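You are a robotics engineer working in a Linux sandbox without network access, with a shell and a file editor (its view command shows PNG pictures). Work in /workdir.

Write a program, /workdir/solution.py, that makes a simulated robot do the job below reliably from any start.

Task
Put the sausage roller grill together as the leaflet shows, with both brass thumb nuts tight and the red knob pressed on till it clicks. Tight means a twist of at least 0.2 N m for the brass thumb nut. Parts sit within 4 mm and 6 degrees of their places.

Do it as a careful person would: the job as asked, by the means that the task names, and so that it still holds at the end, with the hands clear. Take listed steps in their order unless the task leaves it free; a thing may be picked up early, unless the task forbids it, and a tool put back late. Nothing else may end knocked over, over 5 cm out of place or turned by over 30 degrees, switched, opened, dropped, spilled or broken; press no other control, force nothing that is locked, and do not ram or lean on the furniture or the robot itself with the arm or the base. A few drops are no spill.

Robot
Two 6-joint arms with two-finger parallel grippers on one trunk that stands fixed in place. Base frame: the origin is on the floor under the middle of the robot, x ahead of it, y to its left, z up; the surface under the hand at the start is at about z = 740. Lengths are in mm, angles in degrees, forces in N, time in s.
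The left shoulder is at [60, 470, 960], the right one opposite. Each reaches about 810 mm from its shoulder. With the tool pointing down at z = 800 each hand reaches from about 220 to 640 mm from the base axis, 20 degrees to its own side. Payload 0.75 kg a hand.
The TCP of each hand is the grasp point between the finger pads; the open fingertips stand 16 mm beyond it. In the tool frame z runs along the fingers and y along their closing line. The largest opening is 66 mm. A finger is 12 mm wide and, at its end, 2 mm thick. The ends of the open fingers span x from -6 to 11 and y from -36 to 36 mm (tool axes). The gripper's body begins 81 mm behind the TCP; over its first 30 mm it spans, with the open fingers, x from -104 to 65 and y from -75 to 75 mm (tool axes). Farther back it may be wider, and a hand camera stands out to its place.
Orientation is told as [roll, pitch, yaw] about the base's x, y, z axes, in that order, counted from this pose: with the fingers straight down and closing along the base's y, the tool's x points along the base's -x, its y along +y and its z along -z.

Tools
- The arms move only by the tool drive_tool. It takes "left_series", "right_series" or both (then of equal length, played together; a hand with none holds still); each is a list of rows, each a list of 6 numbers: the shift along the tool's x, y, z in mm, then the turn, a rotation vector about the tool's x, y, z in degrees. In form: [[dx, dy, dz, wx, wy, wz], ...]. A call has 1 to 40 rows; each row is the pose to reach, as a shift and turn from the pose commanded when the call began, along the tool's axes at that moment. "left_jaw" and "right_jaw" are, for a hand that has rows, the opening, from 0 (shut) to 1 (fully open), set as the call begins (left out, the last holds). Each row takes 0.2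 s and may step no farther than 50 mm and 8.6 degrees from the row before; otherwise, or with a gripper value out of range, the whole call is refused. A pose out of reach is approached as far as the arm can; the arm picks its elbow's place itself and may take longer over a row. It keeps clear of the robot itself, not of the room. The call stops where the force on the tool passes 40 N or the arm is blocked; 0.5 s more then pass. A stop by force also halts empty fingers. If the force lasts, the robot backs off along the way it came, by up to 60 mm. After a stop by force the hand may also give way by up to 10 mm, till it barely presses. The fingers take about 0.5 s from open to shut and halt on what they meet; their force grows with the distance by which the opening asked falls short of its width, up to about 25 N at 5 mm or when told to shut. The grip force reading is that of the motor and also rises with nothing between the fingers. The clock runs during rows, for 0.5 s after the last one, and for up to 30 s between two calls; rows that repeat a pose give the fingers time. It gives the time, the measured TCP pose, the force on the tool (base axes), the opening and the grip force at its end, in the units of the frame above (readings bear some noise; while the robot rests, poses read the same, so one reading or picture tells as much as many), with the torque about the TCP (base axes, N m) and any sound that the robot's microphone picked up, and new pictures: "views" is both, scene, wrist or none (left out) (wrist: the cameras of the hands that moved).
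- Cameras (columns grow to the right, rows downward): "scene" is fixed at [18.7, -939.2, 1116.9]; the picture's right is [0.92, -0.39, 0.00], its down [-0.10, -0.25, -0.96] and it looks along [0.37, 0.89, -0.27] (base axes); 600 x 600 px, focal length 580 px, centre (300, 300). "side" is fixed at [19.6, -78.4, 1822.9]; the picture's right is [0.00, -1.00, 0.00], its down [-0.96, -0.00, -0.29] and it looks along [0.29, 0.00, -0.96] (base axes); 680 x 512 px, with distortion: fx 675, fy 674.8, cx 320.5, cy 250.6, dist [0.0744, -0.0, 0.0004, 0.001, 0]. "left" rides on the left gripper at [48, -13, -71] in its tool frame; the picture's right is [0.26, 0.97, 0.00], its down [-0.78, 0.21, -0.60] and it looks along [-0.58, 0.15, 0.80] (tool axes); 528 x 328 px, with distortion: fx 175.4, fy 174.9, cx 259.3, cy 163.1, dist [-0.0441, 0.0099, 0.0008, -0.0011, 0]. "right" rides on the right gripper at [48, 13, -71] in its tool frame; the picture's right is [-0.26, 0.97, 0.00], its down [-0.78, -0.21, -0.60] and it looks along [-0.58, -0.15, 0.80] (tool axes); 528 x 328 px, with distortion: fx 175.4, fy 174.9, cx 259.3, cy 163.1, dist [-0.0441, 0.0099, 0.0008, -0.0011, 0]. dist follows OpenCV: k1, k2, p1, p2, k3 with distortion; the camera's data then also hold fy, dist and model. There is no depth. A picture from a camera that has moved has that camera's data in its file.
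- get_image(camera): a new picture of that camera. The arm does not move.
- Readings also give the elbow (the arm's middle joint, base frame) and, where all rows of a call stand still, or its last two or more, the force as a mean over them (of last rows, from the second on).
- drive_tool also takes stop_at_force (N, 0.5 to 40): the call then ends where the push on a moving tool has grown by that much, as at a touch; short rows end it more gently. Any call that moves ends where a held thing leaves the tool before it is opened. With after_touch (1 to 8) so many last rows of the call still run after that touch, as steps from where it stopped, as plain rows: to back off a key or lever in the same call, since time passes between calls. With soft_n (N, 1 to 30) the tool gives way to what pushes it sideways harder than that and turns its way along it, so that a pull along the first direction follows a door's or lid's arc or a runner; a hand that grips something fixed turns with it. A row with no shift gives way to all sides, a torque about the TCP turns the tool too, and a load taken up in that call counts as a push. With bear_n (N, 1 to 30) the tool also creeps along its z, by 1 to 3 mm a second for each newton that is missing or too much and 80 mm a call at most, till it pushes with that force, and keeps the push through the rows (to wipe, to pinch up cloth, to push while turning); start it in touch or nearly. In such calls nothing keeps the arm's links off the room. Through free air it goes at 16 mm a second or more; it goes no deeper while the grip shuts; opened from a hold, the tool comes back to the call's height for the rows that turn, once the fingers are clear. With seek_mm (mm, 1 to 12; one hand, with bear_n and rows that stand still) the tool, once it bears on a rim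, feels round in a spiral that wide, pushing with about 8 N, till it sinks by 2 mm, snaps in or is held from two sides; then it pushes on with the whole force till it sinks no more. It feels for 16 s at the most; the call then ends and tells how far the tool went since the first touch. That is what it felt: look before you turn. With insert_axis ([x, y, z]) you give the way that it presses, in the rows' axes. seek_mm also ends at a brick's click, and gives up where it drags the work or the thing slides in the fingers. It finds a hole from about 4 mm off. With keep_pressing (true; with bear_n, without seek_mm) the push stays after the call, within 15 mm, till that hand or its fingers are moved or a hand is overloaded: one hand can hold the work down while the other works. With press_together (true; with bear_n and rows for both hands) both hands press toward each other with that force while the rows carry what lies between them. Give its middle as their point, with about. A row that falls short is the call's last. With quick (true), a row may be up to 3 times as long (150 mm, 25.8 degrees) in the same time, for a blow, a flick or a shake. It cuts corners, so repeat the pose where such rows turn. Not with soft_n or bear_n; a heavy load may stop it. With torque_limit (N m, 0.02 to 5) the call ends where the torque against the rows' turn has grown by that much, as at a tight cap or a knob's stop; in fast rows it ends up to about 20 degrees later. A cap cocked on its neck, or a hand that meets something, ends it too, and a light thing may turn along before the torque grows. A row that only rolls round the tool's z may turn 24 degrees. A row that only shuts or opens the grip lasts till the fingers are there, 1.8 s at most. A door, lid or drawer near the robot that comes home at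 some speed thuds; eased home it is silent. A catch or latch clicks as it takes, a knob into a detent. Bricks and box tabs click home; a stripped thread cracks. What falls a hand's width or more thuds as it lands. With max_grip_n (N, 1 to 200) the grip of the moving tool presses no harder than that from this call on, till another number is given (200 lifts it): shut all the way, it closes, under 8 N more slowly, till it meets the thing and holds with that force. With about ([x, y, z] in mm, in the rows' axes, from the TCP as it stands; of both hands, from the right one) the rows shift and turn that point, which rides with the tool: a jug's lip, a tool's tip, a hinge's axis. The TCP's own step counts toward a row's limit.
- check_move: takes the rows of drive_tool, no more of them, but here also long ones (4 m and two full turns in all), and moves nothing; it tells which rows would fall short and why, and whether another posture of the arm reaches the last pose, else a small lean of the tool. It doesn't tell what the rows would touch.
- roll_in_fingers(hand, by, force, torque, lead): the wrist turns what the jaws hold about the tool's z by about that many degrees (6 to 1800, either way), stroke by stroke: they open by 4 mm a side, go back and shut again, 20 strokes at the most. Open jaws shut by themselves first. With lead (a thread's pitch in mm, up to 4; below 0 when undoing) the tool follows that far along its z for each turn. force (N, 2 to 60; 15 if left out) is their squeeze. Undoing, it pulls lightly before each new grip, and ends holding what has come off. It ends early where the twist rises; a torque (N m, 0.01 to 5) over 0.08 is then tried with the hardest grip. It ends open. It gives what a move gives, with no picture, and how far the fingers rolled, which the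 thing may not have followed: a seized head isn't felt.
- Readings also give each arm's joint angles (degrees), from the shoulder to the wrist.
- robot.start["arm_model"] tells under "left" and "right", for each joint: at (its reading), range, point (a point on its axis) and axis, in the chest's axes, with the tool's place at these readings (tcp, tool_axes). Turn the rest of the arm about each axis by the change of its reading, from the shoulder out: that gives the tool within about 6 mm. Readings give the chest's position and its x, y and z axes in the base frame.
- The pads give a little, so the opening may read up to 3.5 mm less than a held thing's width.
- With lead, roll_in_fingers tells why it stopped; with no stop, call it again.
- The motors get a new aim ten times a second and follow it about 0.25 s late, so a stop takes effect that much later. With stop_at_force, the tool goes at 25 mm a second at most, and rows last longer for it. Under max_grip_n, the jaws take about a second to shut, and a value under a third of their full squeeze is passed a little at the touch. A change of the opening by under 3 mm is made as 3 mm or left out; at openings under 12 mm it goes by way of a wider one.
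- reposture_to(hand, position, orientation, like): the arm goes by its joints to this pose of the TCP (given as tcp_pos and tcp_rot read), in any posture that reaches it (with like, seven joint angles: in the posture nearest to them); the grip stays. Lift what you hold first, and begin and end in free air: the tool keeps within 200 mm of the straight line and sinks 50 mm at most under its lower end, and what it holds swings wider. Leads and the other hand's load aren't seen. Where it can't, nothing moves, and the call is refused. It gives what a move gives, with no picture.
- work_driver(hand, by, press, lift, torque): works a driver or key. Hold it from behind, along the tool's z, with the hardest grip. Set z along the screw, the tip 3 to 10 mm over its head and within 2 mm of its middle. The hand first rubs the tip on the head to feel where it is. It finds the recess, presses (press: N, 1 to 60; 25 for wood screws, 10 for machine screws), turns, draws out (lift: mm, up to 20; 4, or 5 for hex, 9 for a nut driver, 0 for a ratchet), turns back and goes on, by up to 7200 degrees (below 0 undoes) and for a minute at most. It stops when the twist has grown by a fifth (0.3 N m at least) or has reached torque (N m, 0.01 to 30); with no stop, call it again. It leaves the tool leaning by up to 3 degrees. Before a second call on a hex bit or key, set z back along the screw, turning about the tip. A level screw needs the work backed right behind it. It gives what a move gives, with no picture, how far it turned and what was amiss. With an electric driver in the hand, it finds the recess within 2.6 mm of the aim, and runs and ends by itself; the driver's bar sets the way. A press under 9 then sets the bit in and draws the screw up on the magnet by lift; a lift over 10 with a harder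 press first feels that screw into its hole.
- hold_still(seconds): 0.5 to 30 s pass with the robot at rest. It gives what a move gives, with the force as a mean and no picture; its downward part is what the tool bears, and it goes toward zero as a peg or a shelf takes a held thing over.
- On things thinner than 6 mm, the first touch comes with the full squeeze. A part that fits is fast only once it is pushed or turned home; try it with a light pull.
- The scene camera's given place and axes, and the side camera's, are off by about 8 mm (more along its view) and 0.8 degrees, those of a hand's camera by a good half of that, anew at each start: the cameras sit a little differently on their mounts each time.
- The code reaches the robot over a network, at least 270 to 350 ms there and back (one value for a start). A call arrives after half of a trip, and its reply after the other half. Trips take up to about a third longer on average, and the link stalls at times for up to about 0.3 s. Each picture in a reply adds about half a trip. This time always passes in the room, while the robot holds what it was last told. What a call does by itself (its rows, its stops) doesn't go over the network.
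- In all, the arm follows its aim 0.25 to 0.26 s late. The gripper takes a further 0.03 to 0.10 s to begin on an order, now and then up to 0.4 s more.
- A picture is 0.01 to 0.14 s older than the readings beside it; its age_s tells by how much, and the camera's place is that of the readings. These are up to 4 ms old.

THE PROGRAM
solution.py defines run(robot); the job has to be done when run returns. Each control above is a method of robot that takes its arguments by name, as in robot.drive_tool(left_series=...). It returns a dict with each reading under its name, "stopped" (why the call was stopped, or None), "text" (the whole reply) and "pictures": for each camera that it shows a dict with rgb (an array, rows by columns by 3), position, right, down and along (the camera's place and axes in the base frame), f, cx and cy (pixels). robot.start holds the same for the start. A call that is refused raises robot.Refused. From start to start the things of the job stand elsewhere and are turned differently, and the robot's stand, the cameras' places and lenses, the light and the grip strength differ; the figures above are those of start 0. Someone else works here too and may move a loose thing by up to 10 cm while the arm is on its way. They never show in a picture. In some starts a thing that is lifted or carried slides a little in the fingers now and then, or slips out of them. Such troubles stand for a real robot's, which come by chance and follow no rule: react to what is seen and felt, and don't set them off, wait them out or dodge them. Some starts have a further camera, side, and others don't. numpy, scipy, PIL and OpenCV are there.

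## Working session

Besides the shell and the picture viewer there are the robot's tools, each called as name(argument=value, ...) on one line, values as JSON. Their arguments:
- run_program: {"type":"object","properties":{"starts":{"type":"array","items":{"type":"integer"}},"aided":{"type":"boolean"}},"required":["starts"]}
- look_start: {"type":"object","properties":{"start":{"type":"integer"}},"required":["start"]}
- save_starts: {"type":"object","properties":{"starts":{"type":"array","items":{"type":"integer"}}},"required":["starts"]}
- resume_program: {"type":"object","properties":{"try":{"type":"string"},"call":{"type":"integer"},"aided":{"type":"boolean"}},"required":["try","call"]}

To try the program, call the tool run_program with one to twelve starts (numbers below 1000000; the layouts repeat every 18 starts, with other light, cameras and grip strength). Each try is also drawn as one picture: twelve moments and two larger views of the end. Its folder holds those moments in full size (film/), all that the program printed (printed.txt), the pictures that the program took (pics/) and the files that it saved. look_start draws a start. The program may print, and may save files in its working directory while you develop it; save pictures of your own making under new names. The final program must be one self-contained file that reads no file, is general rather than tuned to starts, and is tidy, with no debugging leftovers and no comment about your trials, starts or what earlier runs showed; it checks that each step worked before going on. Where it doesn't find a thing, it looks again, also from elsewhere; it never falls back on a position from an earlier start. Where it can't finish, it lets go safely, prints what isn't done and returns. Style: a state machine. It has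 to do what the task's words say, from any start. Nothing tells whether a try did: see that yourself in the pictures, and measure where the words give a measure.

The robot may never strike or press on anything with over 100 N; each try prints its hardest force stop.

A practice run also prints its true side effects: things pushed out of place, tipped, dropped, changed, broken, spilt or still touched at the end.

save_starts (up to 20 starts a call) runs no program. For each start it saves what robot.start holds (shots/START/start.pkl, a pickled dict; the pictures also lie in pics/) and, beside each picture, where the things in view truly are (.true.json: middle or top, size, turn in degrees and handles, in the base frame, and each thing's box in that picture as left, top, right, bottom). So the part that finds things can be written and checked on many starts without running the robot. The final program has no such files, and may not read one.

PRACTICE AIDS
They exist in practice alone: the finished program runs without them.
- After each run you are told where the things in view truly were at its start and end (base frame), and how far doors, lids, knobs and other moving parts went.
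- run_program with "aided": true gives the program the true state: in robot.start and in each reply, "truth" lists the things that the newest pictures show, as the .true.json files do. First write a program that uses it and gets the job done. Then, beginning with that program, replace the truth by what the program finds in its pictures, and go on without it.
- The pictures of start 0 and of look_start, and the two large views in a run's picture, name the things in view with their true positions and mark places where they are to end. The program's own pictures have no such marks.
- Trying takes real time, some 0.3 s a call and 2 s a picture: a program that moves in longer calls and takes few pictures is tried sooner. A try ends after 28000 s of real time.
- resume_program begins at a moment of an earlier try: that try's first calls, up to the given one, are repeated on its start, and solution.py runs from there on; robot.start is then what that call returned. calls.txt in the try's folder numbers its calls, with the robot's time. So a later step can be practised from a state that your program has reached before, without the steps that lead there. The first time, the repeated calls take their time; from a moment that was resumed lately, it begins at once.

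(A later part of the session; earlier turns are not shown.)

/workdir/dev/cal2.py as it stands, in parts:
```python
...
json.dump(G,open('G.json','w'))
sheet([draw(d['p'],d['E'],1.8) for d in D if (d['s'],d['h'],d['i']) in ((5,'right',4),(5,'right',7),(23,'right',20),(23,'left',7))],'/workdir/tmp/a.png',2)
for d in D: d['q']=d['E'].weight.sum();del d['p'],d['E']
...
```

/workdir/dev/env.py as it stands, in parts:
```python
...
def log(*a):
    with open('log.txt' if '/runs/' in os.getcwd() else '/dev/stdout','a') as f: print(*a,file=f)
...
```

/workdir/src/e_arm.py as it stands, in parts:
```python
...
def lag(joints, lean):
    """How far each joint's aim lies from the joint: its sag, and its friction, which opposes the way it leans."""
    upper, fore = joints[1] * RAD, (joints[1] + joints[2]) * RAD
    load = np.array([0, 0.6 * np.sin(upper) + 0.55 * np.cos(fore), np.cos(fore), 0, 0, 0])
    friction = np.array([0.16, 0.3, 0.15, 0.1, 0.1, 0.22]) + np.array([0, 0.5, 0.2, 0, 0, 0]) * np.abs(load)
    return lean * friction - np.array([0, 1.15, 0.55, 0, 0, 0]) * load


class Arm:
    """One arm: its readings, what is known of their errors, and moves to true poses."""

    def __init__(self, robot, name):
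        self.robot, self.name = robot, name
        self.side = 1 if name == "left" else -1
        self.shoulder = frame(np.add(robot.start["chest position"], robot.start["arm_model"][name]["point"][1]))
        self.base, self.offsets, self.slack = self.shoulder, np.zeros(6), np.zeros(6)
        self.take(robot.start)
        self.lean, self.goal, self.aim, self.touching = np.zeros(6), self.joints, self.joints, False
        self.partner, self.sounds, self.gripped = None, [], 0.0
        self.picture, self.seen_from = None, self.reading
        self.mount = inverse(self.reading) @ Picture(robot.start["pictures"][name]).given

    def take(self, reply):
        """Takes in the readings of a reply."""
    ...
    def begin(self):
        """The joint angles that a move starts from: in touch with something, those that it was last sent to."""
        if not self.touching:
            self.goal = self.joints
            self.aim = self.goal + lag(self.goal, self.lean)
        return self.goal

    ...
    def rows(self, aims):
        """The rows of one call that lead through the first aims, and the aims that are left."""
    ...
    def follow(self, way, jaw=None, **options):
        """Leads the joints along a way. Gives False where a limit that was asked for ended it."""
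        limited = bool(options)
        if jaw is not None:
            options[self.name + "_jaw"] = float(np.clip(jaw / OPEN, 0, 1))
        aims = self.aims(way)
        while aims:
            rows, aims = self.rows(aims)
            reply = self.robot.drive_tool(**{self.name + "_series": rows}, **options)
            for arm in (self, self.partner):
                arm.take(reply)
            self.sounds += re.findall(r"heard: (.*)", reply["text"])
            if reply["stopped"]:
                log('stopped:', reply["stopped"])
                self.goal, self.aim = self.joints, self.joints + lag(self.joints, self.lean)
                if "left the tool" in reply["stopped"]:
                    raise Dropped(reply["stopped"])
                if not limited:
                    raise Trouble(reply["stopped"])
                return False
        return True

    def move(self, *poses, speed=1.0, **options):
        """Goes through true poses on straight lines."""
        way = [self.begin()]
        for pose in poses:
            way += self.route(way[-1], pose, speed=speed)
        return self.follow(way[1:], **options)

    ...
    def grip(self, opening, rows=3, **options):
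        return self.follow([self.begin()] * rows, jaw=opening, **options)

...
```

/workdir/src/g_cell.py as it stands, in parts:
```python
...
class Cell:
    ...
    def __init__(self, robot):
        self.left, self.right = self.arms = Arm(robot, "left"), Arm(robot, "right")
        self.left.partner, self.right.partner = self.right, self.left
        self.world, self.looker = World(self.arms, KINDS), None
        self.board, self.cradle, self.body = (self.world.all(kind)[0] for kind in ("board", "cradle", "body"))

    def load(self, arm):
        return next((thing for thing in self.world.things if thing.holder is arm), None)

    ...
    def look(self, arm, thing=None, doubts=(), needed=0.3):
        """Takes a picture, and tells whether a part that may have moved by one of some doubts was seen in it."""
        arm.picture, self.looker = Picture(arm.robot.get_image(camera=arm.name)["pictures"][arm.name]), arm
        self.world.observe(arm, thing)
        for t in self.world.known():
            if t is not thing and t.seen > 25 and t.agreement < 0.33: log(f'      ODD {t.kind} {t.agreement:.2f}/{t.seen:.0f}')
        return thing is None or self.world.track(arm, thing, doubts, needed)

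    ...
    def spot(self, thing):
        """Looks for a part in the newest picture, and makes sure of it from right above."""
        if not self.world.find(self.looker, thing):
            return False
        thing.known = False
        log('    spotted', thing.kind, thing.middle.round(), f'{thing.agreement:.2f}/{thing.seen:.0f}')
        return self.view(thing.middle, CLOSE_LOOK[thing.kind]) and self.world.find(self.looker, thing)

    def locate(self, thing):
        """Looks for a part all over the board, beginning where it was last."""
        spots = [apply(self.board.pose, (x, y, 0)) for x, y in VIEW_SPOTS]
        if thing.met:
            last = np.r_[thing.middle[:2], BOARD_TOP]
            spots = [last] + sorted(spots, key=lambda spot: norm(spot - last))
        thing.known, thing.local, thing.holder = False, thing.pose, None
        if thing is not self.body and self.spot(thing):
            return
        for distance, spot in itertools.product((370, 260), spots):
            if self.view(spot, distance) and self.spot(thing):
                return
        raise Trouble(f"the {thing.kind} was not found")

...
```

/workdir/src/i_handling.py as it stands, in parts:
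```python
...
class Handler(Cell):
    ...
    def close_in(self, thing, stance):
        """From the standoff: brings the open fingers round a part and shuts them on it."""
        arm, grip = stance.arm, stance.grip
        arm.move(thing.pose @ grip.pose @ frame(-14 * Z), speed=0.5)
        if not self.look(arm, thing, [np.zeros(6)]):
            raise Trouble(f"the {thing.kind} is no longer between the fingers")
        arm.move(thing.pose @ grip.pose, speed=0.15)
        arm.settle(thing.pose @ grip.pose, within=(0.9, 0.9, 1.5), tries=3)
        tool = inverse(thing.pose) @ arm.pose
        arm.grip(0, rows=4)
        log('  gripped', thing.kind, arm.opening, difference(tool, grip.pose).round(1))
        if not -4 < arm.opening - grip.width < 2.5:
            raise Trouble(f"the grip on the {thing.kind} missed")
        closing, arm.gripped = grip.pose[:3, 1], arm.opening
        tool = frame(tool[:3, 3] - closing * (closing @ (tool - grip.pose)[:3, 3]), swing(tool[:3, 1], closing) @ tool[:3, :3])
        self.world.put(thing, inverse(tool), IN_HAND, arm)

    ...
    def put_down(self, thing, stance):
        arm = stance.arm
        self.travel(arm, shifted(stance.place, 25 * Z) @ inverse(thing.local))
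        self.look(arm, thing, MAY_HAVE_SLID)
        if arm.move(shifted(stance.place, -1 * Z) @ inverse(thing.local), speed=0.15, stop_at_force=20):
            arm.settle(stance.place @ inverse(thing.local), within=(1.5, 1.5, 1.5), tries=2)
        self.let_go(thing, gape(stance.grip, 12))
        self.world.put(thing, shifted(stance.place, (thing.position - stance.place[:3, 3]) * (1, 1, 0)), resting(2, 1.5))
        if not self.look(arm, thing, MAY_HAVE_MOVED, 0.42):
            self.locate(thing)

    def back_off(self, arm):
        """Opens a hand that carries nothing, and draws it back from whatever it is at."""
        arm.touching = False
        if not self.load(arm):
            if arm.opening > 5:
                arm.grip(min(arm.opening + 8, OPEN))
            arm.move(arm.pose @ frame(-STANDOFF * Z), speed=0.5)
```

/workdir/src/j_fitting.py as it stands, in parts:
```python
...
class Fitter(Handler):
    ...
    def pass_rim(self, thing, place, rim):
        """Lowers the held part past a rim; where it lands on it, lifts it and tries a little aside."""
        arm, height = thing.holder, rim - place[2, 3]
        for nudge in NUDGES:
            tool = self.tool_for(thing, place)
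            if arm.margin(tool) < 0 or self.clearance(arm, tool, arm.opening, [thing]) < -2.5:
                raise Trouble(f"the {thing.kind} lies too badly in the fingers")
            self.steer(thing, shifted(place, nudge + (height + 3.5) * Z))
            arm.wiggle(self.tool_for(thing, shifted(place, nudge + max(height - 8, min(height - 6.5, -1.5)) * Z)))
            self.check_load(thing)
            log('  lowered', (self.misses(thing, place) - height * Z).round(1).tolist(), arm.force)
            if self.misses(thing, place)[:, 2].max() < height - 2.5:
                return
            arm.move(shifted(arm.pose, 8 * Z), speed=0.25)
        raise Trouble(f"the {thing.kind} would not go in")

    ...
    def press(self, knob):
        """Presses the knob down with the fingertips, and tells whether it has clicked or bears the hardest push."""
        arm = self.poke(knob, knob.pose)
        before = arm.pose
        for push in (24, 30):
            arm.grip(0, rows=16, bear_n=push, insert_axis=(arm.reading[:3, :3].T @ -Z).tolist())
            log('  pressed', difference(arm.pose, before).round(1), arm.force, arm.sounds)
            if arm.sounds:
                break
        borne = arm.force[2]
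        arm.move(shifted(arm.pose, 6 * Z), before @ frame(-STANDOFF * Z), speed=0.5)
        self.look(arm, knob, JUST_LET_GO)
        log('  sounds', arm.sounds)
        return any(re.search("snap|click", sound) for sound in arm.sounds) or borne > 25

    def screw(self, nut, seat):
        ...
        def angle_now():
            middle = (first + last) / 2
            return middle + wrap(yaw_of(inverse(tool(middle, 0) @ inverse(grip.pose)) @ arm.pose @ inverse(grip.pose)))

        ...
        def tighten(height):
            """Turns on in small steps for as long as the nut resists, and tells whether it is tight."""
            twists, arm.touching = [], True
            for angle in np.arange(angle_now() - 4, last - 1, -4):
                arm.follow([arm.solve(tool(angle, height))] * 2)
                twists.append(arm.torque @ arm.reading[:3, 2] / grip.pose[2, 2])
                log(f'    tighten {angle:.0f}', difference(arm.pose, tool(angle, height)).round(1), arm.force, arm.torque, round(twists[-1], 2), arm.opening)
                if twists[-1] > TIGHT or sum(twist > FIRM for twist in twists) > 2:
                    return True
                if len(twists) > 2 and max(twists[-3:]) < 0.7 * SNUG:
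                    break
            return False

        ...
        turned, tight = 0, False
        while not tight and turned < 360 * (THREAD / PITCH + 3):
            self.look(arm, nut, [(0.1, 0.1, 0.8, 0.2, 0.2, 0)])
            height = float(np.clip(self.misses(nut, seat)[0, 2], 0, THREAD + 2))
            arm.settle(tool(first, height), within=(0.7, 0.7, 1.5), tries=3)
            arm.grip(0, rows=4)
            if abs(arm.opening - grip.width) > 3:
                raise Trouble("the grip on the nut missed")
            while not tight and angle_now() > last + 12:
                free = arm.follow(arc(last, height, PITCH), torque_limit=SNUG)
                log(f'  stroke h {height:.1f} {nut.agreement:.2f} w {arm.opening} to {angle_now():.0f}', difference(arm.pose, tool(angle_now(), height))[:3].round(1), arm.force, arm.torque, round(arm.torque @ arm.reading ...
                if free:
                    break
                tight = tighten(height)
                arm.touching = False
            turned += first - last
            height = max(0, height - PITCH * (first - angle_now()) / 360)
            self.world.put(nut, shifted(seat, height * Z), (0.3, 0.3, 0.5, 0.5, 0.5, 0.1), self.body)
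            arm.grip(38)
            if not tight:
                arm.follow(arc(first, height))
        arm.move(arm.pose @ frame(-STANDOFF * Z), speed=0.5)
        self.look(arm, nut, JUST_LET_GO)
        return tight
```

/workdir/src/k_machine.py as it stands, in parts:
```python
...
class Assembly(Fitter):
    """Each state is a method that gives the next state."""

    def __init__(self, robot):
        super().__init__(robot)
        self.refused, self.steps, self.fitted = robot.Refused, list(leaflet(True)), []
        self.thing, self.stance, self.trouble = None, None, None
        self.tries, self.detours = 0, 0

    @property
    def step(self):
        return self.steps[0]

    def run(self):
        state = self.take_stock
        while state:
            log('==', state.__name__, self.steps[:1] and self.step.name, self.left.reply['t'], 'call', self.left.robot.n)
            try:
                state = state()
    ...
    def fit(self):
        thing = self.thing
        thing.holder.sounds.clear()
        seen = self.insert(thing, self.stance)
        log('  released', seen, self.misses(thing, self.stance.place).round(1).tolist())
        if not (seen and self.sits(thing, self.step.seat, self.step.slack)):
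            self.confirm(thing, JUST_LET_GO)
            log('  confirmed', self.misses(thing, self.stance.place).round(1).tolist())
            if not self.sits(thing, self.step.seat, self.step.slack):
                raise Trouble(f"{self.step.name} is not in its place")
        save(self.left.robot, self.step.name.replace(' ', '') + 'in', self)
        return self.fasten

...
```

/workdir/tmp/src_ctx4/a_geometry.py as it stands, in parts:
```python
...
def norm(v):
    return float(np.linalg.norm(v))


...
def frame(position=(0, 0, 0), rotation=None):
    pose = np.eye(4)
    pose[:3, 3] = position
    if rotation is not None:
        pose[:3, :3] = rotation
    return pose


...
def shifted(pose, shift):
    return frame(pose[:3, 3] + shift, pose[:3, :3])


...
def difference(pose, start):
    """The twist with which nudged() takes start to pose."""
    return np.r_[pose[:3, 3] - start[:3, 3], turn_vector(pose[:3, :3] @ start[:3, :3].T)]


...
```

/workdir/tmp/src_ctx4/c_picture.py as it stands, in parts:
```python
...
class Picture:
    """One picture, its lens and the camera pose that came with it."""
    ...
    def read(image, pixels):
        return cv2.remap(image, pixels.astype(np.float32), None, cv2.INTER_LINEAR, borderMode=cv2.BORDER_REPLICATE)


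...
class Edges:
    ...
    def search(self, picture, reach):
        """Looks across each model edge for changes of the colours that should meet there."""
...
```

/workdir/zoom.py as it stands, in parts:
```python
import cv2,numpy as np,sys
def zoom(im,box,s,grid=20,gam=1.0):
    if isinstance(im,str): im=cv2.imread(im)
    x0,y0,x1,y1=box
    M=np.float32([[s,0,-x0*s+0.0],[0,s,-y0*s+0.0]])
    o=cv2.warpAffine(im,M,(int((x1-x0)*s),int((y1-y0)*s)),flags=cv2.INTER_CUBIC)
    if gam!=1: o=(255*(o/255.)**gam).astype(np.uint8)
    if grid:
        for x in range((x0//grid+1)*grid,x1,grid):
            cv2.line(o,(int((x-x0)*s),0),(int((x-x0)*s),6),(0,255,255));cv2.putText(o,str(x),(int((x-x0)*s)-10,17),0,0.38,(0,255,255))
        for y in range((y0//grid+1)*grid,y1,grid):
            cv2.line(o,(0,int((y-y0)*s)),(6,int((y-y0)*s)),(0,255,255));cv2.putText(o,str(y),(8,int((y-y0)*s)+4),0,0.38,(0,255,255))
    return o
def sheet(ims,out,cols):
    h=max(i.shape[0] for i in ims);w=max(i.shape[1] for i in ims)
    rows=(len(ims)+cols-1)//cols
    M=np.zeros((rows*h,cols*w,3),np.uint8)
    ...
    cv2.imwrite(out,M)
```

```bash
cd /workdir; python - <<'E'
def sub(path, old, new, count=1):
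    s=open(path).read()
    assert old in s, (path, old)
    open(path,'w').write(s.replace(old,new,count))
p='src/e_arm.py'
sub(p,'''    def __init__(self, robot, name):
        self.robot, self.name = robot, name''','''    def __init__(self, robot, name, sounds):
        self.robot, self.name, self.sounds = robot, name, sounds''')
sub(p,'''        self.lean, self.goal, self.aim, self.touching = np.zeros(6), self.joints, self.joints, False
        self.partner, self.sounds, self.gripped = None, [], 0.0''','''        self.lean, self.goal, self.aim = np.zeros(6), self.joints, self.joints
        self.partner, self.gripped = None, 0.0''')
sub(p,'''        """The joint angles that a move starts from: in touch with something, those that it was last sent to."""
        if not self.touching:
            self.goal = self.joints
            self.aim = self.goal + lag(self.goal, self.lean)
        return self.goal''','''        """Takes the joints as they are for the start of a move."""
        self.goal, self.aim = self.joints, self.joints + lag(self.joints, self.lean)
        return self.goal''')
sub(p,'''                self.goal, self.aim = self.joints, self.joints + lag(self.joints, self.lean)
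                if "left''','''                self.begin()
                if "left''')
sub(p,'''            self.sounds += re.findall(r"heard: (.*)", reply["text"])
''','''            self.listen(reply)
''')
sub(p,'''    @property
    def pose(self):''','''    def listen(self, reply):
        self.sounds += re.findall(r"heard: (.*)", reply["text"])
        if 'heard' in reply["text"]: log('HEARD', self.sounds[-1:])

    def take_picture(self):
        reply = self.robot.get_image(camera=self.name)
        self.listen(reply)
        self.picture = Picture(reply["pictures"][self.name])

    @property
    def pose(self):''')
p='src/g_cell.py'
sub(p,'''        self.left, self.right = self.arms = Arm(robot, "left"), Arm(robot, "right")''','''        self.sounds = []
        self.left, self.right = self.arms = Arm(robot, "left", self.sounds), Arm(robot, "right", self.sounds)''')
sub(p,'''        arm.picture, self.looker = Picture(arm.robot.get_image(camera=arm.name)["pictures"][arm.name]), arm
''','''        self.looker = arm
        arm.take_picture()
''')
sub(p,'''        if thing is not self.body and self.spot(thing):
            return''','''        fresh = norm(difference(self.looker.reading, self.looker.seen_from)) < 1
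        if fresh and thing is not self.body and self.spot(thing):
            return''')
p='src/i_handling.py'
sub(p,'''        arm.move(thing.pose @ grip.pose @ frame(-14 * Z), speed=0.5)''','''        arm.move(*(thing.pose @ grip.pose @ frame(-back * Z) for back in (STANDOFF - 8, 14)), speed=0.5)''')
sub(p,'''        arm.touching = False
''','')
sub(p,'stop_at_force=20','stop_at_force=25')
p='src/j_fitting.py'
sub(p,'''            twists, arm.touching = [], True
''','''            twists = []
''')
sub(p,'''            while not tight and angle_now() > last + 12:
                free''','''            for _ in range(6):
                free''')
sub(p,'''                if free:
                    break
                tight = tighten(height)
                arm.touching = False
''','''                tight = not free and tighten(height)
                if free or tight or angle_now() < last + 12:
                    break
''')
sub(p,'''            arm.move(shifted(arm.pose, 8 * Z), speed=0.25)''','''            arm.move(shifted(arm.pose, 10 * Z), speed=0.25)''')
sub(p,'''            log('  pressed', difference(arm.pose, before).round(1), arm.force, arm.sounds)
            if arm.sounds:
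                break''','''            log('  pressed', difference(arm.pose, before).round(1), arm.force, arm.sounds)
            if self.clicked():
                break''')
sub(p,'''        log('  sounds', arm.sounds)
        return any(re.search("snap|click", sound) for sound in arm.sounds) or borne > 25
''','''        return self.clicked() or borne > 25

    def clicked(self):
        return any(re.search("snap|click", sound) for sound in self.sounds)
''')
p='src/k_machine.py'
sub(p,'thing.holder.sounds.clear()','self.sounds.clear()')
E
grep -n touching src/*.py; cd dev; python -c "
from env import *
import pickle
class R:
    start=pickle.load(open('/workdir/shots/0/start.pkl','rb'));Refused=KeyError
A=Assembly(R);print([s.name for s in A.steps])"
```

```text
['the pan', 'roller 1', 'roller 2', 'roller 3', 'roller 4', 'roller 5', 'bar 1', 'bar 2', 'nut 1', 'nut 2', 'the knob']
```

run_program(starts=[18,46,29,45])

```text
start 18: the program ran to its end; ended at 1035 s after 526 calls; force stops 0; side effects: none; picture: runs/024_start18/film.png
truly, at the start (base frame, mm): roller grill body middle [412.0, -67.0, 818.0], turned 167.0 degrees; grease pan middle [448.0, -295.0, 762.0], turned -90.0 degrees; steel roller middle [295.0, 215.0, 774.0], turned -90.0 degrees; steel roller middle [353.0, 215.0, 774.0], turned -90.0 degrees; steel roller middle [411.0, 215.0, 774.0], turned -90.0 degrees; steel roller middle [469.0, 215.0, 774.0], turned -90.0 degrees; steel roller middle [527.0, 215.0, 774.0], turned -90.0 degrees; black keeper bar middle [450.0, -412.0, 757.0], turned -90.0 degrees; black keeper bar middle [450.0, -462.0, 757.0], turned -90.0 degrees; brass thumb nut middle [266.0, -227.0, 760.0], turned -48.0 degrees; brass thumb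 nut middle [272.0, -346.0, 760.0], turned 149.0 degrees; red heat knob middle [293.0, -439.0, 763.0], turned -131.0 degrees; blue prep board middle [410.0, -60.0, 746.0], turned -90.0 degrees; roller cradle middle [410.0, 215.0, 764.0], turned -90.0 degrees; roller grill leaflet middle [692.0, -14.0, 873.0], turned -88.0 degrees
truly, at the end (base frame, mm): roller grill body middle [412.0, -67.0, 818.0], turned 167.0 degrees; grease pan middle [446.0, -61.0, 808.0], turned 168.0 degrees; steel roller middle [429.0, -138.0, 836.0], turned 167.0 degrees; steel roller middle [435.0, -105.0, 836.0], turned 168.0 degrees; steel roller middle [452.0, -41.0, 836.0], turned -13.0 degrees; steel roller middle [457.0, -9.0, 836.0], turned 167.0 degrees; steel roller middle [443.0, -73.0, 836.0], turned -13.0 degrees; black keeper bar middle [360.0, -56.0, 865.0], turned -13.0 degrees; black keeper bar middle [526.0, -92.0, 865.0], turned 168.0 degrees; brass thumb nut middle [381.0, 32.0, 879.0], turned 7.0 degrees; brass thumb nut middle [302.0, -353.0, 763.0], turned 21.0 degrees; red heat knob middle [293.0, -439.0, 763.0], turned -131.0 degrees; roller cradle middle [410.0, 215.0, 764.0], turned -90.0 degrees
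Trouble in fit: the pan is not in its place
Done: the pan
Done: roller 1
Done: roller 2
Done: roller 3
Done: roller 4
Done: roller 5
Trouble in fetch: the bar is no longer between the fingers
Done: bar 1
Done: bar 2
Done: nut 1
Trouble in fetch: the grip on the nut missed
Trouble in fetch: no way was found to bring nut 2 to its place
Trouble in fetch: no way was found to bring nut 2 to its place
Trouble in fetch: no way was found to bring nut 2 to its place
Trouble in fetch: no way was found to bring nut 2 to its place
Trouble in fetch: no way was found to bring nut 2 to its place
Trouble in fetch: no way was found to bring nut 2 to its place
Trouble in fetch: no way was found to bring nut 2 to its place
Not done: nut 2, the knob

start 46: the program ran to its end; ended at 429 s after 231 calls; force stops 1, the hardest at 42 N; side effects: grill tray is still touched; picture: runs/024_start46/film.png
truly, at the start (base frame, mm): roller grill body middle [533.0, -95.0, 818.0], turned 80.0 degrees; grease pan middle [549.0, -346.0, 762.0], turned -90.0 degrees; steel roller middle [392.0, 163.0, 774.0], turned -90.0 degrees; steel roller middle [450.0, 163.0, 774.0], turned -90.0 degrees; steel roller middle [508.0, 164.0, 774.0], turned -90.0 degrees; steel roller middle [566.0, 164.0, 774.0], turned -90.0 degrees; steel roller middle [624.0, 165.0, 774.0], turned -90.0 degrees; black keeper bar middle [552.0, -463.0, 757.0], turned -90.0 degrees; black keeper bar middle [553.0, -513.0, 757.0], turned -90.0 degrees; brass thumb nut middle [381.0, 9.0, 760.0], turned 5.0 degrees; brass thumb nut middle [405.0, -506.0, 760.0], turned -64.0 degrees; red heat knob middle [390.0, -377.0, 763.0], turned 43.0 degrees; blue prep board middle [509.0, -111.0, 746.0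], turned -90.0 degrees; roller cradle middle [507.0, 164.0, 764.0], turned -90.0 degrees
truly, at the end (base frame, mm): roller grill body middle [532.0, -94.0, 818.0], turned 79.0 degrees; grease pan middle [537.0, -128.0, 860.0], turned 80.0 degrees; steel roller middle [392.0, 162.0, 774.0], turned -89.0 degrees; steel roller middle [450.0, 163.0, 774.0], turned -89.0 degrees; steel roller middle [508.0, 163.0, 774.0], turned -89.0 degrees; steel roller middle [566.0, 164.0, 774.0], turned -89.0 degrees; steel roller middle [624.0, 164.0, 774.0], turned -89.0 degrees; black keeper bar middle [552.0, -463.0, 757.0], turned -89.0 degrees; black keeper bar middle [553.0, -513.0, 757.0], turned -89.0 degrees; brass thumb nut middle [381.0, 8.0, 760.0], turned 5.0 degrees; brass thumb nut middle [405.0, -507.0, 760.0], turned -64.0 degrees; red heat knob middle [390.0, -378.0, 763.0], turned 43.0 degrees; blue prep board middle [509.0, -112.0, 746.0], turned -89.0 degrees; roller cradle middle [507.0, 163.0, 764.0], turned -89.0 degrees; roller grill leaflet middle [811.0, -118.0, 873.0], turned -89.0 degrees
Trouble in fit: stopped in row 2 (right hand): the force on the tool passed its limit at 42 N (the readings are from after the stop); the commanded pose is now the measured one
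Trouble in fit: the pan lies too badly in the fingers
Trouble in fit: the pan lies too badly in the fingers
Trouble in recover: there is no room to put the pan down
Trouble in recover: there is no room to put the pan down
Trouble in recover: there is no room to put the pan down
Trouble in recover: there is no room to put the pan down
Trouble in recover: there is no room to put the pan down
Trouble in withdraw: there is no room to put the pan down
Trouble in withdraw: there is no room to put the pan down
Trouble in withdraw: there is no room to put the pan down
Not done: the pan, roller 1, roller 2, roller 3, roller 4, roller 5, bar 1, bar 2, nut 1, nut 2, the knob

start 29: the program ran to its end; ended at 1332 s after 649 calls; force stops 0; side effects: none; picture: runs/024_start29/film.png
truly, at the start (base frame, mm): roller grill body middle [438.0, -54.0, 818.0], turned 26.0 degrees; grease pan middle [498.0, -295.0, 762.0], turned -90.0 degrees; steel roller middle [345.0, 215.0, 774.0], turned -90.0 degrees; steel roller middle [403.0, 215.0, 774.0], turned -90.0 degrees; steel roller middle [461.0, 215.0, 774.0], turned -90.0 degrees; steel roller middle [519.0, 215.0, 774.0], turned -90.0 degrees; steel roller middle [577.0, 215.0, 774.0], turned -90.0 degrees; black keeper bar middle [500.0, -412.0, 757.0], turned -90.0 degrees; black keeper bar middle [491.0, -463.0, 757.0], turned -90.0 degrees; brass thumb nut middle [320.0, -235.0, 760.0], turned -142.0 degrees; brass thumb nut middle [342.0, -320.0, 760.0], turned -90.0 degrees; red heat knob middle [345.0, -395.0, 763.0], turned -90.0 degrees; blue prep board middle [460.0, -60.0, 746.0], turned -90.0 degrees; roller cradle middle [460.0, 215.0, 764.0], turned -90.0 degrees
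truly, at the end (base frame, mm): roller grill body middle [437.0, -65.0, 818.0], turned 22.0 degrees; grease pan middle [413.0, -89.0, 808.0], turned 22.0 degrees; steel roller middle [395.0, -46.0, 836.0], turned -158.0 degrees; steel roller middle [382.0, -16.0, 836.0], turned 22.0 degrees; steel roller middle [408.0, -76.0, 836.0], turned 22.0 degrees; steel roller middle [421.0, -107.0, 836.0], turned 22.0 degrees; steel roller middle [432.0, -138.0, 836.0], turned 22.0 degrees; black keeper bar middle [485.0, -46.0, 865.0], turned -158.0 degrees; black keeper bar middle [329.0, -108.0, 865.0], turned 22.0 degrees; brass thumb nut middle [520.0, -129.0, 879.0], turned -124.0 degrees; brass thumb nut middle [362.0, -192.0, 879.0], turned -102.0 degrees; red heat knob middle [542.0, -72.0, 826.0], turned -13.0 degrees; roller cradle middle [458.0, 215.0, 764.0], turned -90.0 degrees
Trouble in fetch: the pan has been moved
Done: the pan
Done: roller 1
Done: roller 2
Done: roller 3
Done: roller 4
Done: roller 5
Done: bar 1
Done: bar 2
Trouble in fasten: the grip on the nut missed
Done: nut 1
Done: nut 2
Done: the knob
The grill is put together.

start 45: the program ran to its end; ended at 1594 s after 797 calls; force stops 0; side effects: none; picture: runs/024_start45/film.png
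truly, at the start (base frame, mm): roller grill body middle [520.0, -11.0, 818.0], turned -90.0 degrees; grease pan middle [548.0, -245.0, 762.0], turned -90.0 degrees; steel roller middle [395.0, 265.0, 774.0], turned -90.0 degrees; steel roller middle [453.0, 265.0, 774.0], turned -90.0 degrees; steel roller middle [511.0, 265.0, 774.0], turned -90.0 degrees; steel roller middle [569.0, 265.0, 774.0], turned -90.0 degrees; steel roller middle [627.0, 265.0, 774.0], turned -90.0 degrees; black keeper bar middle [550.0, -362.0, 757.0], turned -90.0 degrees; black keeper bar middle [550.0, -412.0, 757.0], turned -90.0 degrees; brass thumb nut middle [377.0, -103.0, 760.0], turned -84.0 degrees; brass thumb nut middle [374.0, -342.0, 760.0], turned -152.0 degrees; red heat knob middle [407.0, -406.0, 763.0], turned -86.0 degrees; roller cradle middle [510.0, 265.0, 764.0], turned -90.0 degrees; blue prep board middle [510.0, -10.0, 746.0], turned -90.0 degrees
truly, at the end (base frame, mm): roller grill body middle [549.0, -2.0, 818.0], turned -104.0 degrees; grease pan middle [543.0, 33.0, 808.0], turned -103.0 degrees; steel roller middle [525.0, 38.0, 836.0], turned -103.0 degrees; steel roller middle [557.0, 29.0, 836.0], turned 76.0 degrees; steel roller middle [589.0, 24.0, 836.0], turned 76.0 degrees; steel roller middle [621.0, 15.0, 836.0], turned -104.0 degrees; steel roller middle [493.0, 44.0, 836.0], turned -103.0 degrees; black keeper bar middle [536.0, -52.0, 865.0], turned -104.0 degrees; black keeper bar middle [475.0, 380.0, 757.0], turned -90.0 degrees; brass thumb nut middle [377.0, -103.0, 760.0], turned -84.0 degrees; brass thumb nut middle [374.0, -342.0, 760.0], turned -152.0 degrees; red heat knob middle [407.0, -406.0, 763.0], turned -86.0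 degrees; roller cradle middle [510.0, 260.0, 764.0], turned -91.0 degrees
Trouble in check: the pan is not home
Done: the pan
Trouble in fit: roller 1 is not in its place
Trouble in fetch: the grip on the roller missed
Done: roller 1
Done: roller 2
Done: roller 3
Done: roller 4
Trouble in fit: the body has been moved
Done: roller 5
Done: bar 1
Trouble in fit: the body has been moved
Trouble in recover: the body was not found
Trouble in recover: the body was not found
Trouble in recover: the body was not found
Trouble in recover: the body was not found
Trouble in recover: the body was not found
Trouble in recover: the body was not found
Trouble in recover: the body was not found
Not done: bar 2, nut 1, nut 2, the knob
```

```bash
cd /workdir; grep -v "^      track" runs/024_start18/log.txt | cut -c1-170 | awk '/fetch the pan/,/choose roller 1/' ; grep -n -B8 -A3 "TROUBLE" runs/024_start18/log.txt | sed -n 13,75p | cut -c1-170
```

```text
== fetch the pan 54.6 call 26
plan [('r', 0, [93.0, 3.0, 20.0]), ('r', 0, [93.0, 3.0, 20.0])]
  gripped pan 2.4 [-0.  -0.1  0.8  0.3 -0.3  0.2]
== fit the pan 76.5 call 37
  steer [[-1.4, 0.5, 0.8], [-1.4, -0.3, 1.0], [-0.8, -0.3, 1.8], [-0.8, 0.5, 1.6]] 0.77/60
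  lowered [[-0.1, 0.4, -5.7], [-0.1, 1.0, -6.7], [-0.6, 1.0, -6.1], [-0.6, 0.4, -5.1]] [ 0.3 -0.4  0.3]
  steer [[-0.2, 0.5, -0.7], [-0.2, -0.3, -0.1], [0.4, -0.3, 0.4], [0.4, 0.5, -0.2]] 0.69/73
  lowered [[1.5, -0.9, -11.0], [1.5, -0.5, -9.4], [1.3, -0.5, -10.8], [1.3, -0.9, -12.4]] [-1.3 -0.8 -0.4]
  down [[-2.4, 1.9, 3.6], [-2.4, 1.7, 1.9], [-2.2, 1.7, 3.2], [-2.2, 1.9, 4.9]] [1.6 0.6 2.8]
  released True [[-4.8, 1.1, 4.8], [-4.8, -0.3, 5.8], [-3.6, -0.5, -1.8], [-3.6, 0.9, -2.8]]
  confirmed [[-3.7, 1.4, 2.3], [-3.7, 1.2, 0.4], [-3.6, 1.1, -5.5], [-3.6, 1.3, -3.6]]
TROUBLE in fit: the pan is not in its place
checkpoint trouble56 call 56
== recover the pan 111.7 call 56
== fetch the pan 121.4 call 64
plan [('l', 8, [-105.0, 1.0, 21.0]), ('l', 10, [-105.0, 1.0, 21.0])]
      ODD roller 0.16/37
  gripped pan 26.4 [ 1.5  0.3  0.   0.2 -0.5 -0.4]
      ODD roller 0.11/38
== fit the pan 142.7 call 76
      ODD roller 0.26/44
  aside 1 0.00/0
  steer [[-0.1, 0.9, 1.1], [-0.1, 1.4, 0.0], [-0.5, 1.4, 0.1], [-0.5, 0.9, 1.2]] 0.72/28
  lowered [[-1.2, -0.8, -4.3], [-1.2, 0.2, -5.4], [-2.1, 0.2, -6.2], [-2.1, -0.8, -5.1]] [-2.6  2.2 -6. ]
  steer [[-0.6, 0.4, 2.6], [-0.6, -2.1, 2.7], [1.5, -2.1, 3.5], [1.5, 0.4, 3.5]] 0.77/34
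  steer [[1.7, -0.2, 1.3], [1.7, -1.5, 2.1], [2.8, -1.5, 3.1], [2.8, -0.2, 2.3]] 0.74/37
  steer [[0.7, 0.3, 0.4], [0.7, 0.7, 0.8], [0.4, 0.7, 0.8], [0.4, 0.3, 0.4]] 0.78/35
  lowered [[-4.5, 0.3, -10.9], [-4.5, 0.3, -13.1], [-4.5, 0.3, -13.5], [-4.5, 0.3, -11.3]] [-1.1  1.5 -0.7]
  down [[0.4, -1.0, 1.3], [0.4, -1.1, 0.9], [0.4, -1.1, 0.2], [0.4, -1.0, 0.6]] [-8.4 10.   2.2]
  released True [[0.7, -0.9, 2.0], [0.7, -1.0, 1.0], [0.8, -1.0, -0.5], [0.8, -0.9, 0.6]]
checkpoint thepanin call 104
== fasten the pan 183.9 call 104
== check the pan 183.9 call 104
  checked [-0.7 -0.9  0.8]
== choose roller 1 183.9 call 104
--
273-  checked [-0.4 -0.2  0.9]
274-== choose bar 1 485.9 call 257
275-checkpoint bar1 call 257
276-== fetch bar 1 485.9 call 257
277-plan [('r', 0, [3.0, 0.0, 18.0]), ('r', 0, [3.0, 0.0, 18.0])]
278-      track bar 0 0.72/162 51.8 [ 0.2  0.   0.  -0.  -0.  -0.1]
279-      track bar 1 0.72/163 51.7 [ 0.4  0.  -0.  -0.  -0.  -0.1]
280-      track bar 0 0.00/179 None [0. 0. 0. 0. 0. 0.]
281:TROUBLE in fetch: the bar is no longer between the fingers
282-checkpoint trouble261 call 261
283-== recover bar 1 493.4 call 261
284-      ODD bar 0.00/82
--
438-== choose nut 2 901.2 call 453
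439-checkpoint nut2 call 453
440-== fetch nut 2 901.2 call 453
441-plan [('r', 30, [-5.0, 0.0, 20.0]), ('r', 30, [-5.0, 0.0, 20.0])]
442-      track nut 0 0.76/39 13.8 [-0.3 -0.6 -0.   0.   0.  -0. ]
443-      track nut 1 0.75/39 13.8 [-0.3 -0.8 -0.   0.   0.  -0. ]
444-      track nut 0 0.72/47 14.2 [ 0.   0.2 -0.1  0.   0.   0. ]
445-  gripped nut 0.0 [-5.4 -0.4 10.7 -0.4 -0.   0.7]
446:TROUBLE in fetch: the grip on the nut missed
447-checkpoint trouble462 call 462
448-== recover nut 2 915.4 call 462
449-      track body 0 0.74/80 27.0 [ 0.1 -0.5  0.   0.   0.  -0.1]
450-      track body 1 0.73/82 26.9 [ 0.2 -0.7  0.   0.   0.  -0.1]
451-      track nut 0 0.00/37 None [0. 0. 0. 0. 0. 0.]
452-      track nut 1 0.00/37 None [0. 0. 0. 0. 0. 0.]
453-    spotted nut [ 308. -350.  760.] 0.56/32
454-== fetch nut 2 935.0 call 472
455:TROUBLE in fetch: no way was found to bring nut 2 to its place
456-checkpoint trouble472 call 472
457-== recover nut 2 935.0 call 472
458-      track body 0 0.73/80 26.2 [ 0.  -0.5  0.1  0.   0.  -0.2]
459-      track body 1 0.73/80 26.3 [ 0.1 -0.6  0.1  0.   0.  -0.2]
460-      track nut 0 0.68/35 10.0 [ 0.1 -0.1 -0.  -0.  -0.  -0. ]
461-      track nut 1 0.68/34 9.7 [ 0.2 -0.1 -0.   0.  -0.  -0. ]
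462-== fetch nut 2 950.1 call 480
463:TROUBLE in fetch: no way was found to bring nut 2 to its place
464-checkpoint trouble480 call 480
465-== recover nut 2 950.1 call 480
466-      track body 0 0.75/82 28.7 [ 0.1 -0.1  0.1  0.   0.  -0.1]
467-      track body 1 0.74/82 28.0 [ 0.1 -0.1  0.1  0.   0.  -0.1]
468-      track nut 0 0.68/36 10.2 [ 0.1  0.  -0.   0.  -0.   0. ]
469-      track nut 1 0.68/36 10.2 [ 0.1  0.  -0.   0.  -0.   0. ]
470-== fetch nut 2 964.8 call 488
471:TROUBLE in fetch: no way was found to bring nut 2 to its place
472-checkpoint trouble488 call 488
473-== recover nut 2 964.8 call 488
474-      track body 0 0.75/82 28.9 [-0.  -0.2  0.   0.   0.  -0.2]
475-      track body 1 0.75/81 28.1 [-0.  -0.2  0.   0.   0.  -0.2]
476-      track nut 0 0.67/36 9.8 [ 0.1  0.1 -0.  -0.  -0.  -0. ]
477-      track nut 1 0.67/36 9.8 [ 0.1  0.1 -0.  -0.  -0.  -0. ]
478-== fetch nut 2 979.3 call 496
479:TROUBLE in fetch: no way was found to bring nut 2 to its place
480-checkpoint trouble496 call 496
481-== recover nut 2 979.3 call 496
482-      track body 0 0.73/82 27.1 [ 0.  -0.5  0.1  0.   0.  -0.2]
483-      track body 1 0.74/80 27.2 [ 0.1 -0.6  0.1  0.   0.  -0.1]
484-      track nut 0 0.67/34 9.4 [ 0.1  0.1 -0.  -0.  -0.  -0. ]
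485-      track nut 1 0.67/34 9.5 [ 0.1  0.1 -0.  -0.  -0.  -0. ]
486-== fetch nut 2 993.6 call 504
```

```bash
cd /workdir/dev; export OMP_NUM_THREADS=1 OPENBLAS_NUM_THREADS=1; cat > calls.py <<'E'
# usage: calls.py run from to  -> readings per call
from env import *
L=load(glob.glob(f'/workdir/runs/{sys.argv[1]}*/log.pkl')[0])
class R: start=L[0][2]
arms={h:Arm(R,h,[]) for h in('left','right')}
f=lambda v,n=1:' '.join(f'{x:.{n}f}' for x in v)
for i in range(int(sys.argv[2]),int(sys.argv[3])+1):
    n,k,r=L[i]
    if n=='get_image': print(i,'pic',k['camera']);continue
    h='left' if 'left_series' in k else 'right';A=arms[h];A.take(r);rows=k[h+'_series']
    print(i,h[0],len(rows),'row',f(rows[-1]),'| p',f(A.reading[:3,3]),'| q',f(A.joints),'| F',f(A.force),'| w',A.opening,{a:b for a,b in k.items() if 'series' not in a and 'jaw' not in a} or '',(r['stopped'] or '')[:70])
E
cat > pics.py <<'E'
# usage: pics.py run cols scale call...
from env import *
L=load(glob.glob(f'/workdir/runs/{sys.argv[1]}*/log.pkl')[0]);ims=[];s=float(sys.argv[3])
for i in map(int,sys.argv[4:]):
    while L[i][0]!='get_image': i+=1
    im=np.asarray(list(L[i][2]['pictures'].values())[0]['rgb'])[...,2::-1].astype(np.uint8);im=cv2.resize(im,None,fx=s,fy=s,interpolation=cv2.INTER_CUBIC)
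    cv2.putText(im,str(i),(4,im.shape[0]-6),0,.6,(0,255,255),2);ims.append(im)
sheet(ims,'/workdir/tmp/a.png',int(sys.argv[2]))
E
python calls.py 024_start18 454 464; python pics.py 024_start18 2 1.2 455 457 466 472;  grep -v "^      track" ../runs/024_start46/log.txt | cut -c1-170 | sed -n 14,60p
```

```text
454 r 15 row 60.0 93.8 242.4 18.4 -25.3 58.8 | p 248.4 -330.1 806.9 | q 59.4 20.1 41.9 -39.9 45.2 140.8 | F 1.1 2.5 2.6 | w 40.0  
455 pic right
456 r 3 row -4.3 -2.1 30.0 -0.2 -0.6 -0.4 | p 259.8 -344.7 782.3 | q 55.8 25.4 43.4 -47.9 39.6 145.7 | F 0.8 1.5 3.1 | w 40.0  
457 pic right
458 r 3 row -0.1 -0.2 13.7 -0.0 -0.1 0.7 | p 260.2 -345.3 781.0 | q 55.6 25.7 43.5 -48.4 39.3 146.0 | F 1.2 1.0 3.6 | w 40.0  
459 r 2 row -0.1 -0.1 12.2 0.0 -0.1 0.8 | p 260.1 -345.5 780.9 | q 55.6 25.7 43.5 -48.5 39.2 146.0 | F 1.0 0.6 3.4 | w 40.0  
460 r 2 row -0.1 0.1 12.1 0.0 -0.1 0.9 | p 260.5 -345.7 780.7 | q 55.5 25.7 43.5 -48.6 39.2 146.1 | F 0.5 0.9 3.1 | w 40.0  
461 r 2 row 0.2 -0.1 11.7 -0.0 -0.1 0.8 | p 260.1 -346.0 780.9 | q 55.6 25.6 43.6 -48.6 39.2 146.1 | F 0.7 0.7 3.6 | w 40.0  
462 r 4 row 0.0 0.0 0.0 0.0 0.0 0.0 | p 259.6 -346.1 780.0 | q 55.6 25.6 43.9 -49.1 38.6 146.8 | F 1.1 2.2 1.9 | w 0.0  
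463 l 3 row 0.0 0.0 0.0 0.0 0.0 0.0 | p 383.2 36.2 948.6 | q -52.2 51.0 -50.1 -3.1 88.3 59.8 | F 4.9 -6.0 -0.6 | w 46.0  
464 l 3 row -1.0 -1.4 -29.6 1.4 0.8 0.4 | p 382.0 37.6 989.4 | q -52.2 51.4 -58.7 -3.1 96.7 60.1 | F -7.0 9.5 -3.0 | w 46.0  
    spotted nut [ 408. -505.  760.] 0.61/29
  located nut [ 408. -505.  760.] 0 0 0.82/40
    spotted nut [380.  11. 763.] 0.69/19
      ODD roller 0.25/31
  located nut [377.  10. 760.] 0 0 0.80/41
== choose the pan 82.7 call 37
checkpoint thepan call 37
== fetch the pan 82.7 call 37
plan [('r', 5, [-105.0, 4.0, 20.0]), ('r', 5, [-105.0, 4.0, 20.0])]
  gripped pan 26.6 [ 0.6  0.1  0.5  0.1 -0.2  0.1]
== fetch the pan 119.6 call 55
plan [('r', 0, [93.0, -3.0, 20.0]), ('r', 0, [93.0, -3.0, 20.0])]
  gripped pan 2.6 [-1.8 -0.9  1.1 -0.1  0.1  0.2]
== fit the pan 140.5 call 66
  steer [[1.8, 2.1, -1.0], [1.8, 2.8, 0.5], [1.2, 2.8, -2.7], [1.2, 2.1, -4.2]] 0.69/52
  steer [[0.8, -0.6, -1.2], [0.8, 1.0, -0.5], [-0.5, 1.0, -2.7], [-0.5, -0.6, -3.4]] 0.67/50
  lowered [[-1.4, -1.1, -4.0], [-1.4, -1.9, -4.5], [-0.7, -2.0, -9.5], [-0.7, -1.2, -9.0]] [-6.1 -5.8 -0.5]
  steer [[-2.1, 0.2, 9.9], [-2.1, -0.3, 8.1], [-1.7, -0.3, 5.3], [-1.7, 0.2, 7.1]] 0.70/52
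stopped: stopped in row 2 (right hand): the force on the tool passed its limit at 42 N (the readings are from after the stop); the commanded pose is now the measured one
TROUBLE in fit: stopped in row 2 (right hand): the force on the tool passed its limit at 42 N (the readings are from after the stop); the commanded pose is now the measur
checkpoint trouble86 call 86
== recover the pan 171.0 call 86
== fetch the pan 200.5 call 100
plan [('r', 0, [93.0, -3.0, 20.0]), ('r', 0, [93.0, -3.0, 20.0])]
  gripped pan 2.6 [-1.  -0.1  1.3 -0.   0.4 -0. ]
== fit the pan 217.4 call 111
  steer [[-0.7, -1.3, 6.9], [-0.7, -0.1, 7.1], [-1.6, -0.3, 0.5], [-1.6, -1.5, 0.3]] 0.65/50
  steer [[0.6, -0.1, 3.7], [0.5, 0.4, 4.8], [0.2, 0.3, -1.9], [0.2, -0.2, -3.0]] 0.67/50
  steer [[-0.5, -0.3, 1.1], [-0.5, 0.5, 1.1], [-1.2, 0.4, -2.8], [-1.2, -0.4, -2.9]] 0.69/50
  lowered [[-1.9, -1.5, 4.0], [-1.9, -3.6, 1.9], [-0.2, -3.8, -5.0], [-0.2, -1.6, -2.9]] [0.7 0.8 4.6]
  steer [[-0.8, 0.2, 1.6], [-0.8, -0.7, 1.8], [-0.1, -0.7, -1.4], [-0.1, 0.2, -1.6]] 0.73/50
  lowered [[-1.5, -1.2, 2.6], [-1.5, -1.3, 2.3], [-1.5, -2.6, -17.7], [-1.5, -2.5, -17.4]] [-4.6 -3.4  1.7]
  steer [[-1.2, 0.1, 1.1], [-1.2, -0.7, 1.1], [-0.5, -0.7, -1.2], [-0.5, 0.1, -1.2]] 0.73/50
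  lowered [[-0.8, -1.2, 5.3], [-0.8, -2.3, 5.6], [0.2, -3.9, -16.5], [0.2, -2.8, -16.8]] [0.  0.2 2.9]
  steer [[-0.3, -0.5, 3.6], [-0.3, -1.3, 2.9], [0.3, -1.4, 0.8], [0.4, -0.5, 1.5]] 0.69/54
  steer [[-2.0, 0.8, -0.6], [-2.0, -0.1, -1.7], [-1.3, -0.1, -0.5], [-1.3, 0.8, 0.5]] 0.67/54
  lowered [[-0.4, -1.6, -0.1], [-0.4, -2.3, 0.5], [0.2, -2.7, -10.8], [0.2, -2.0, -11.3]] [15.  15.6  1.2]
TROUBLE in fit: the pan lies too badly in the fingers
checkpoint trouble148 call 148
== recover the pan 277.7 call 148
== fetch the pan 303.6 call 162
plan [('r', 0, [93.0, -3.0, 20.0]), ('r', 0, [93.0, -3.0, 20.0])]
      ODD body 0.31/35
  gripped pan 2.6 [-0.9  1.7  0.8 -0.2  0.3 -0.3]
== fit the pan 319.9 call 173
  steer [[1.4, 0.5, 0.4], [1.4, 2.5, 2.0], [-0.2, 2.4, -2.5], [-0.2, 0.4, -4.1]] 0.69/50
  steer [[0.2, 0.7, 0.7], [0.2, 1.3, 1.8], [-0.3, 1.2, -2.3], [-0.3, 0.6, -3.4]] 0.71/50
```

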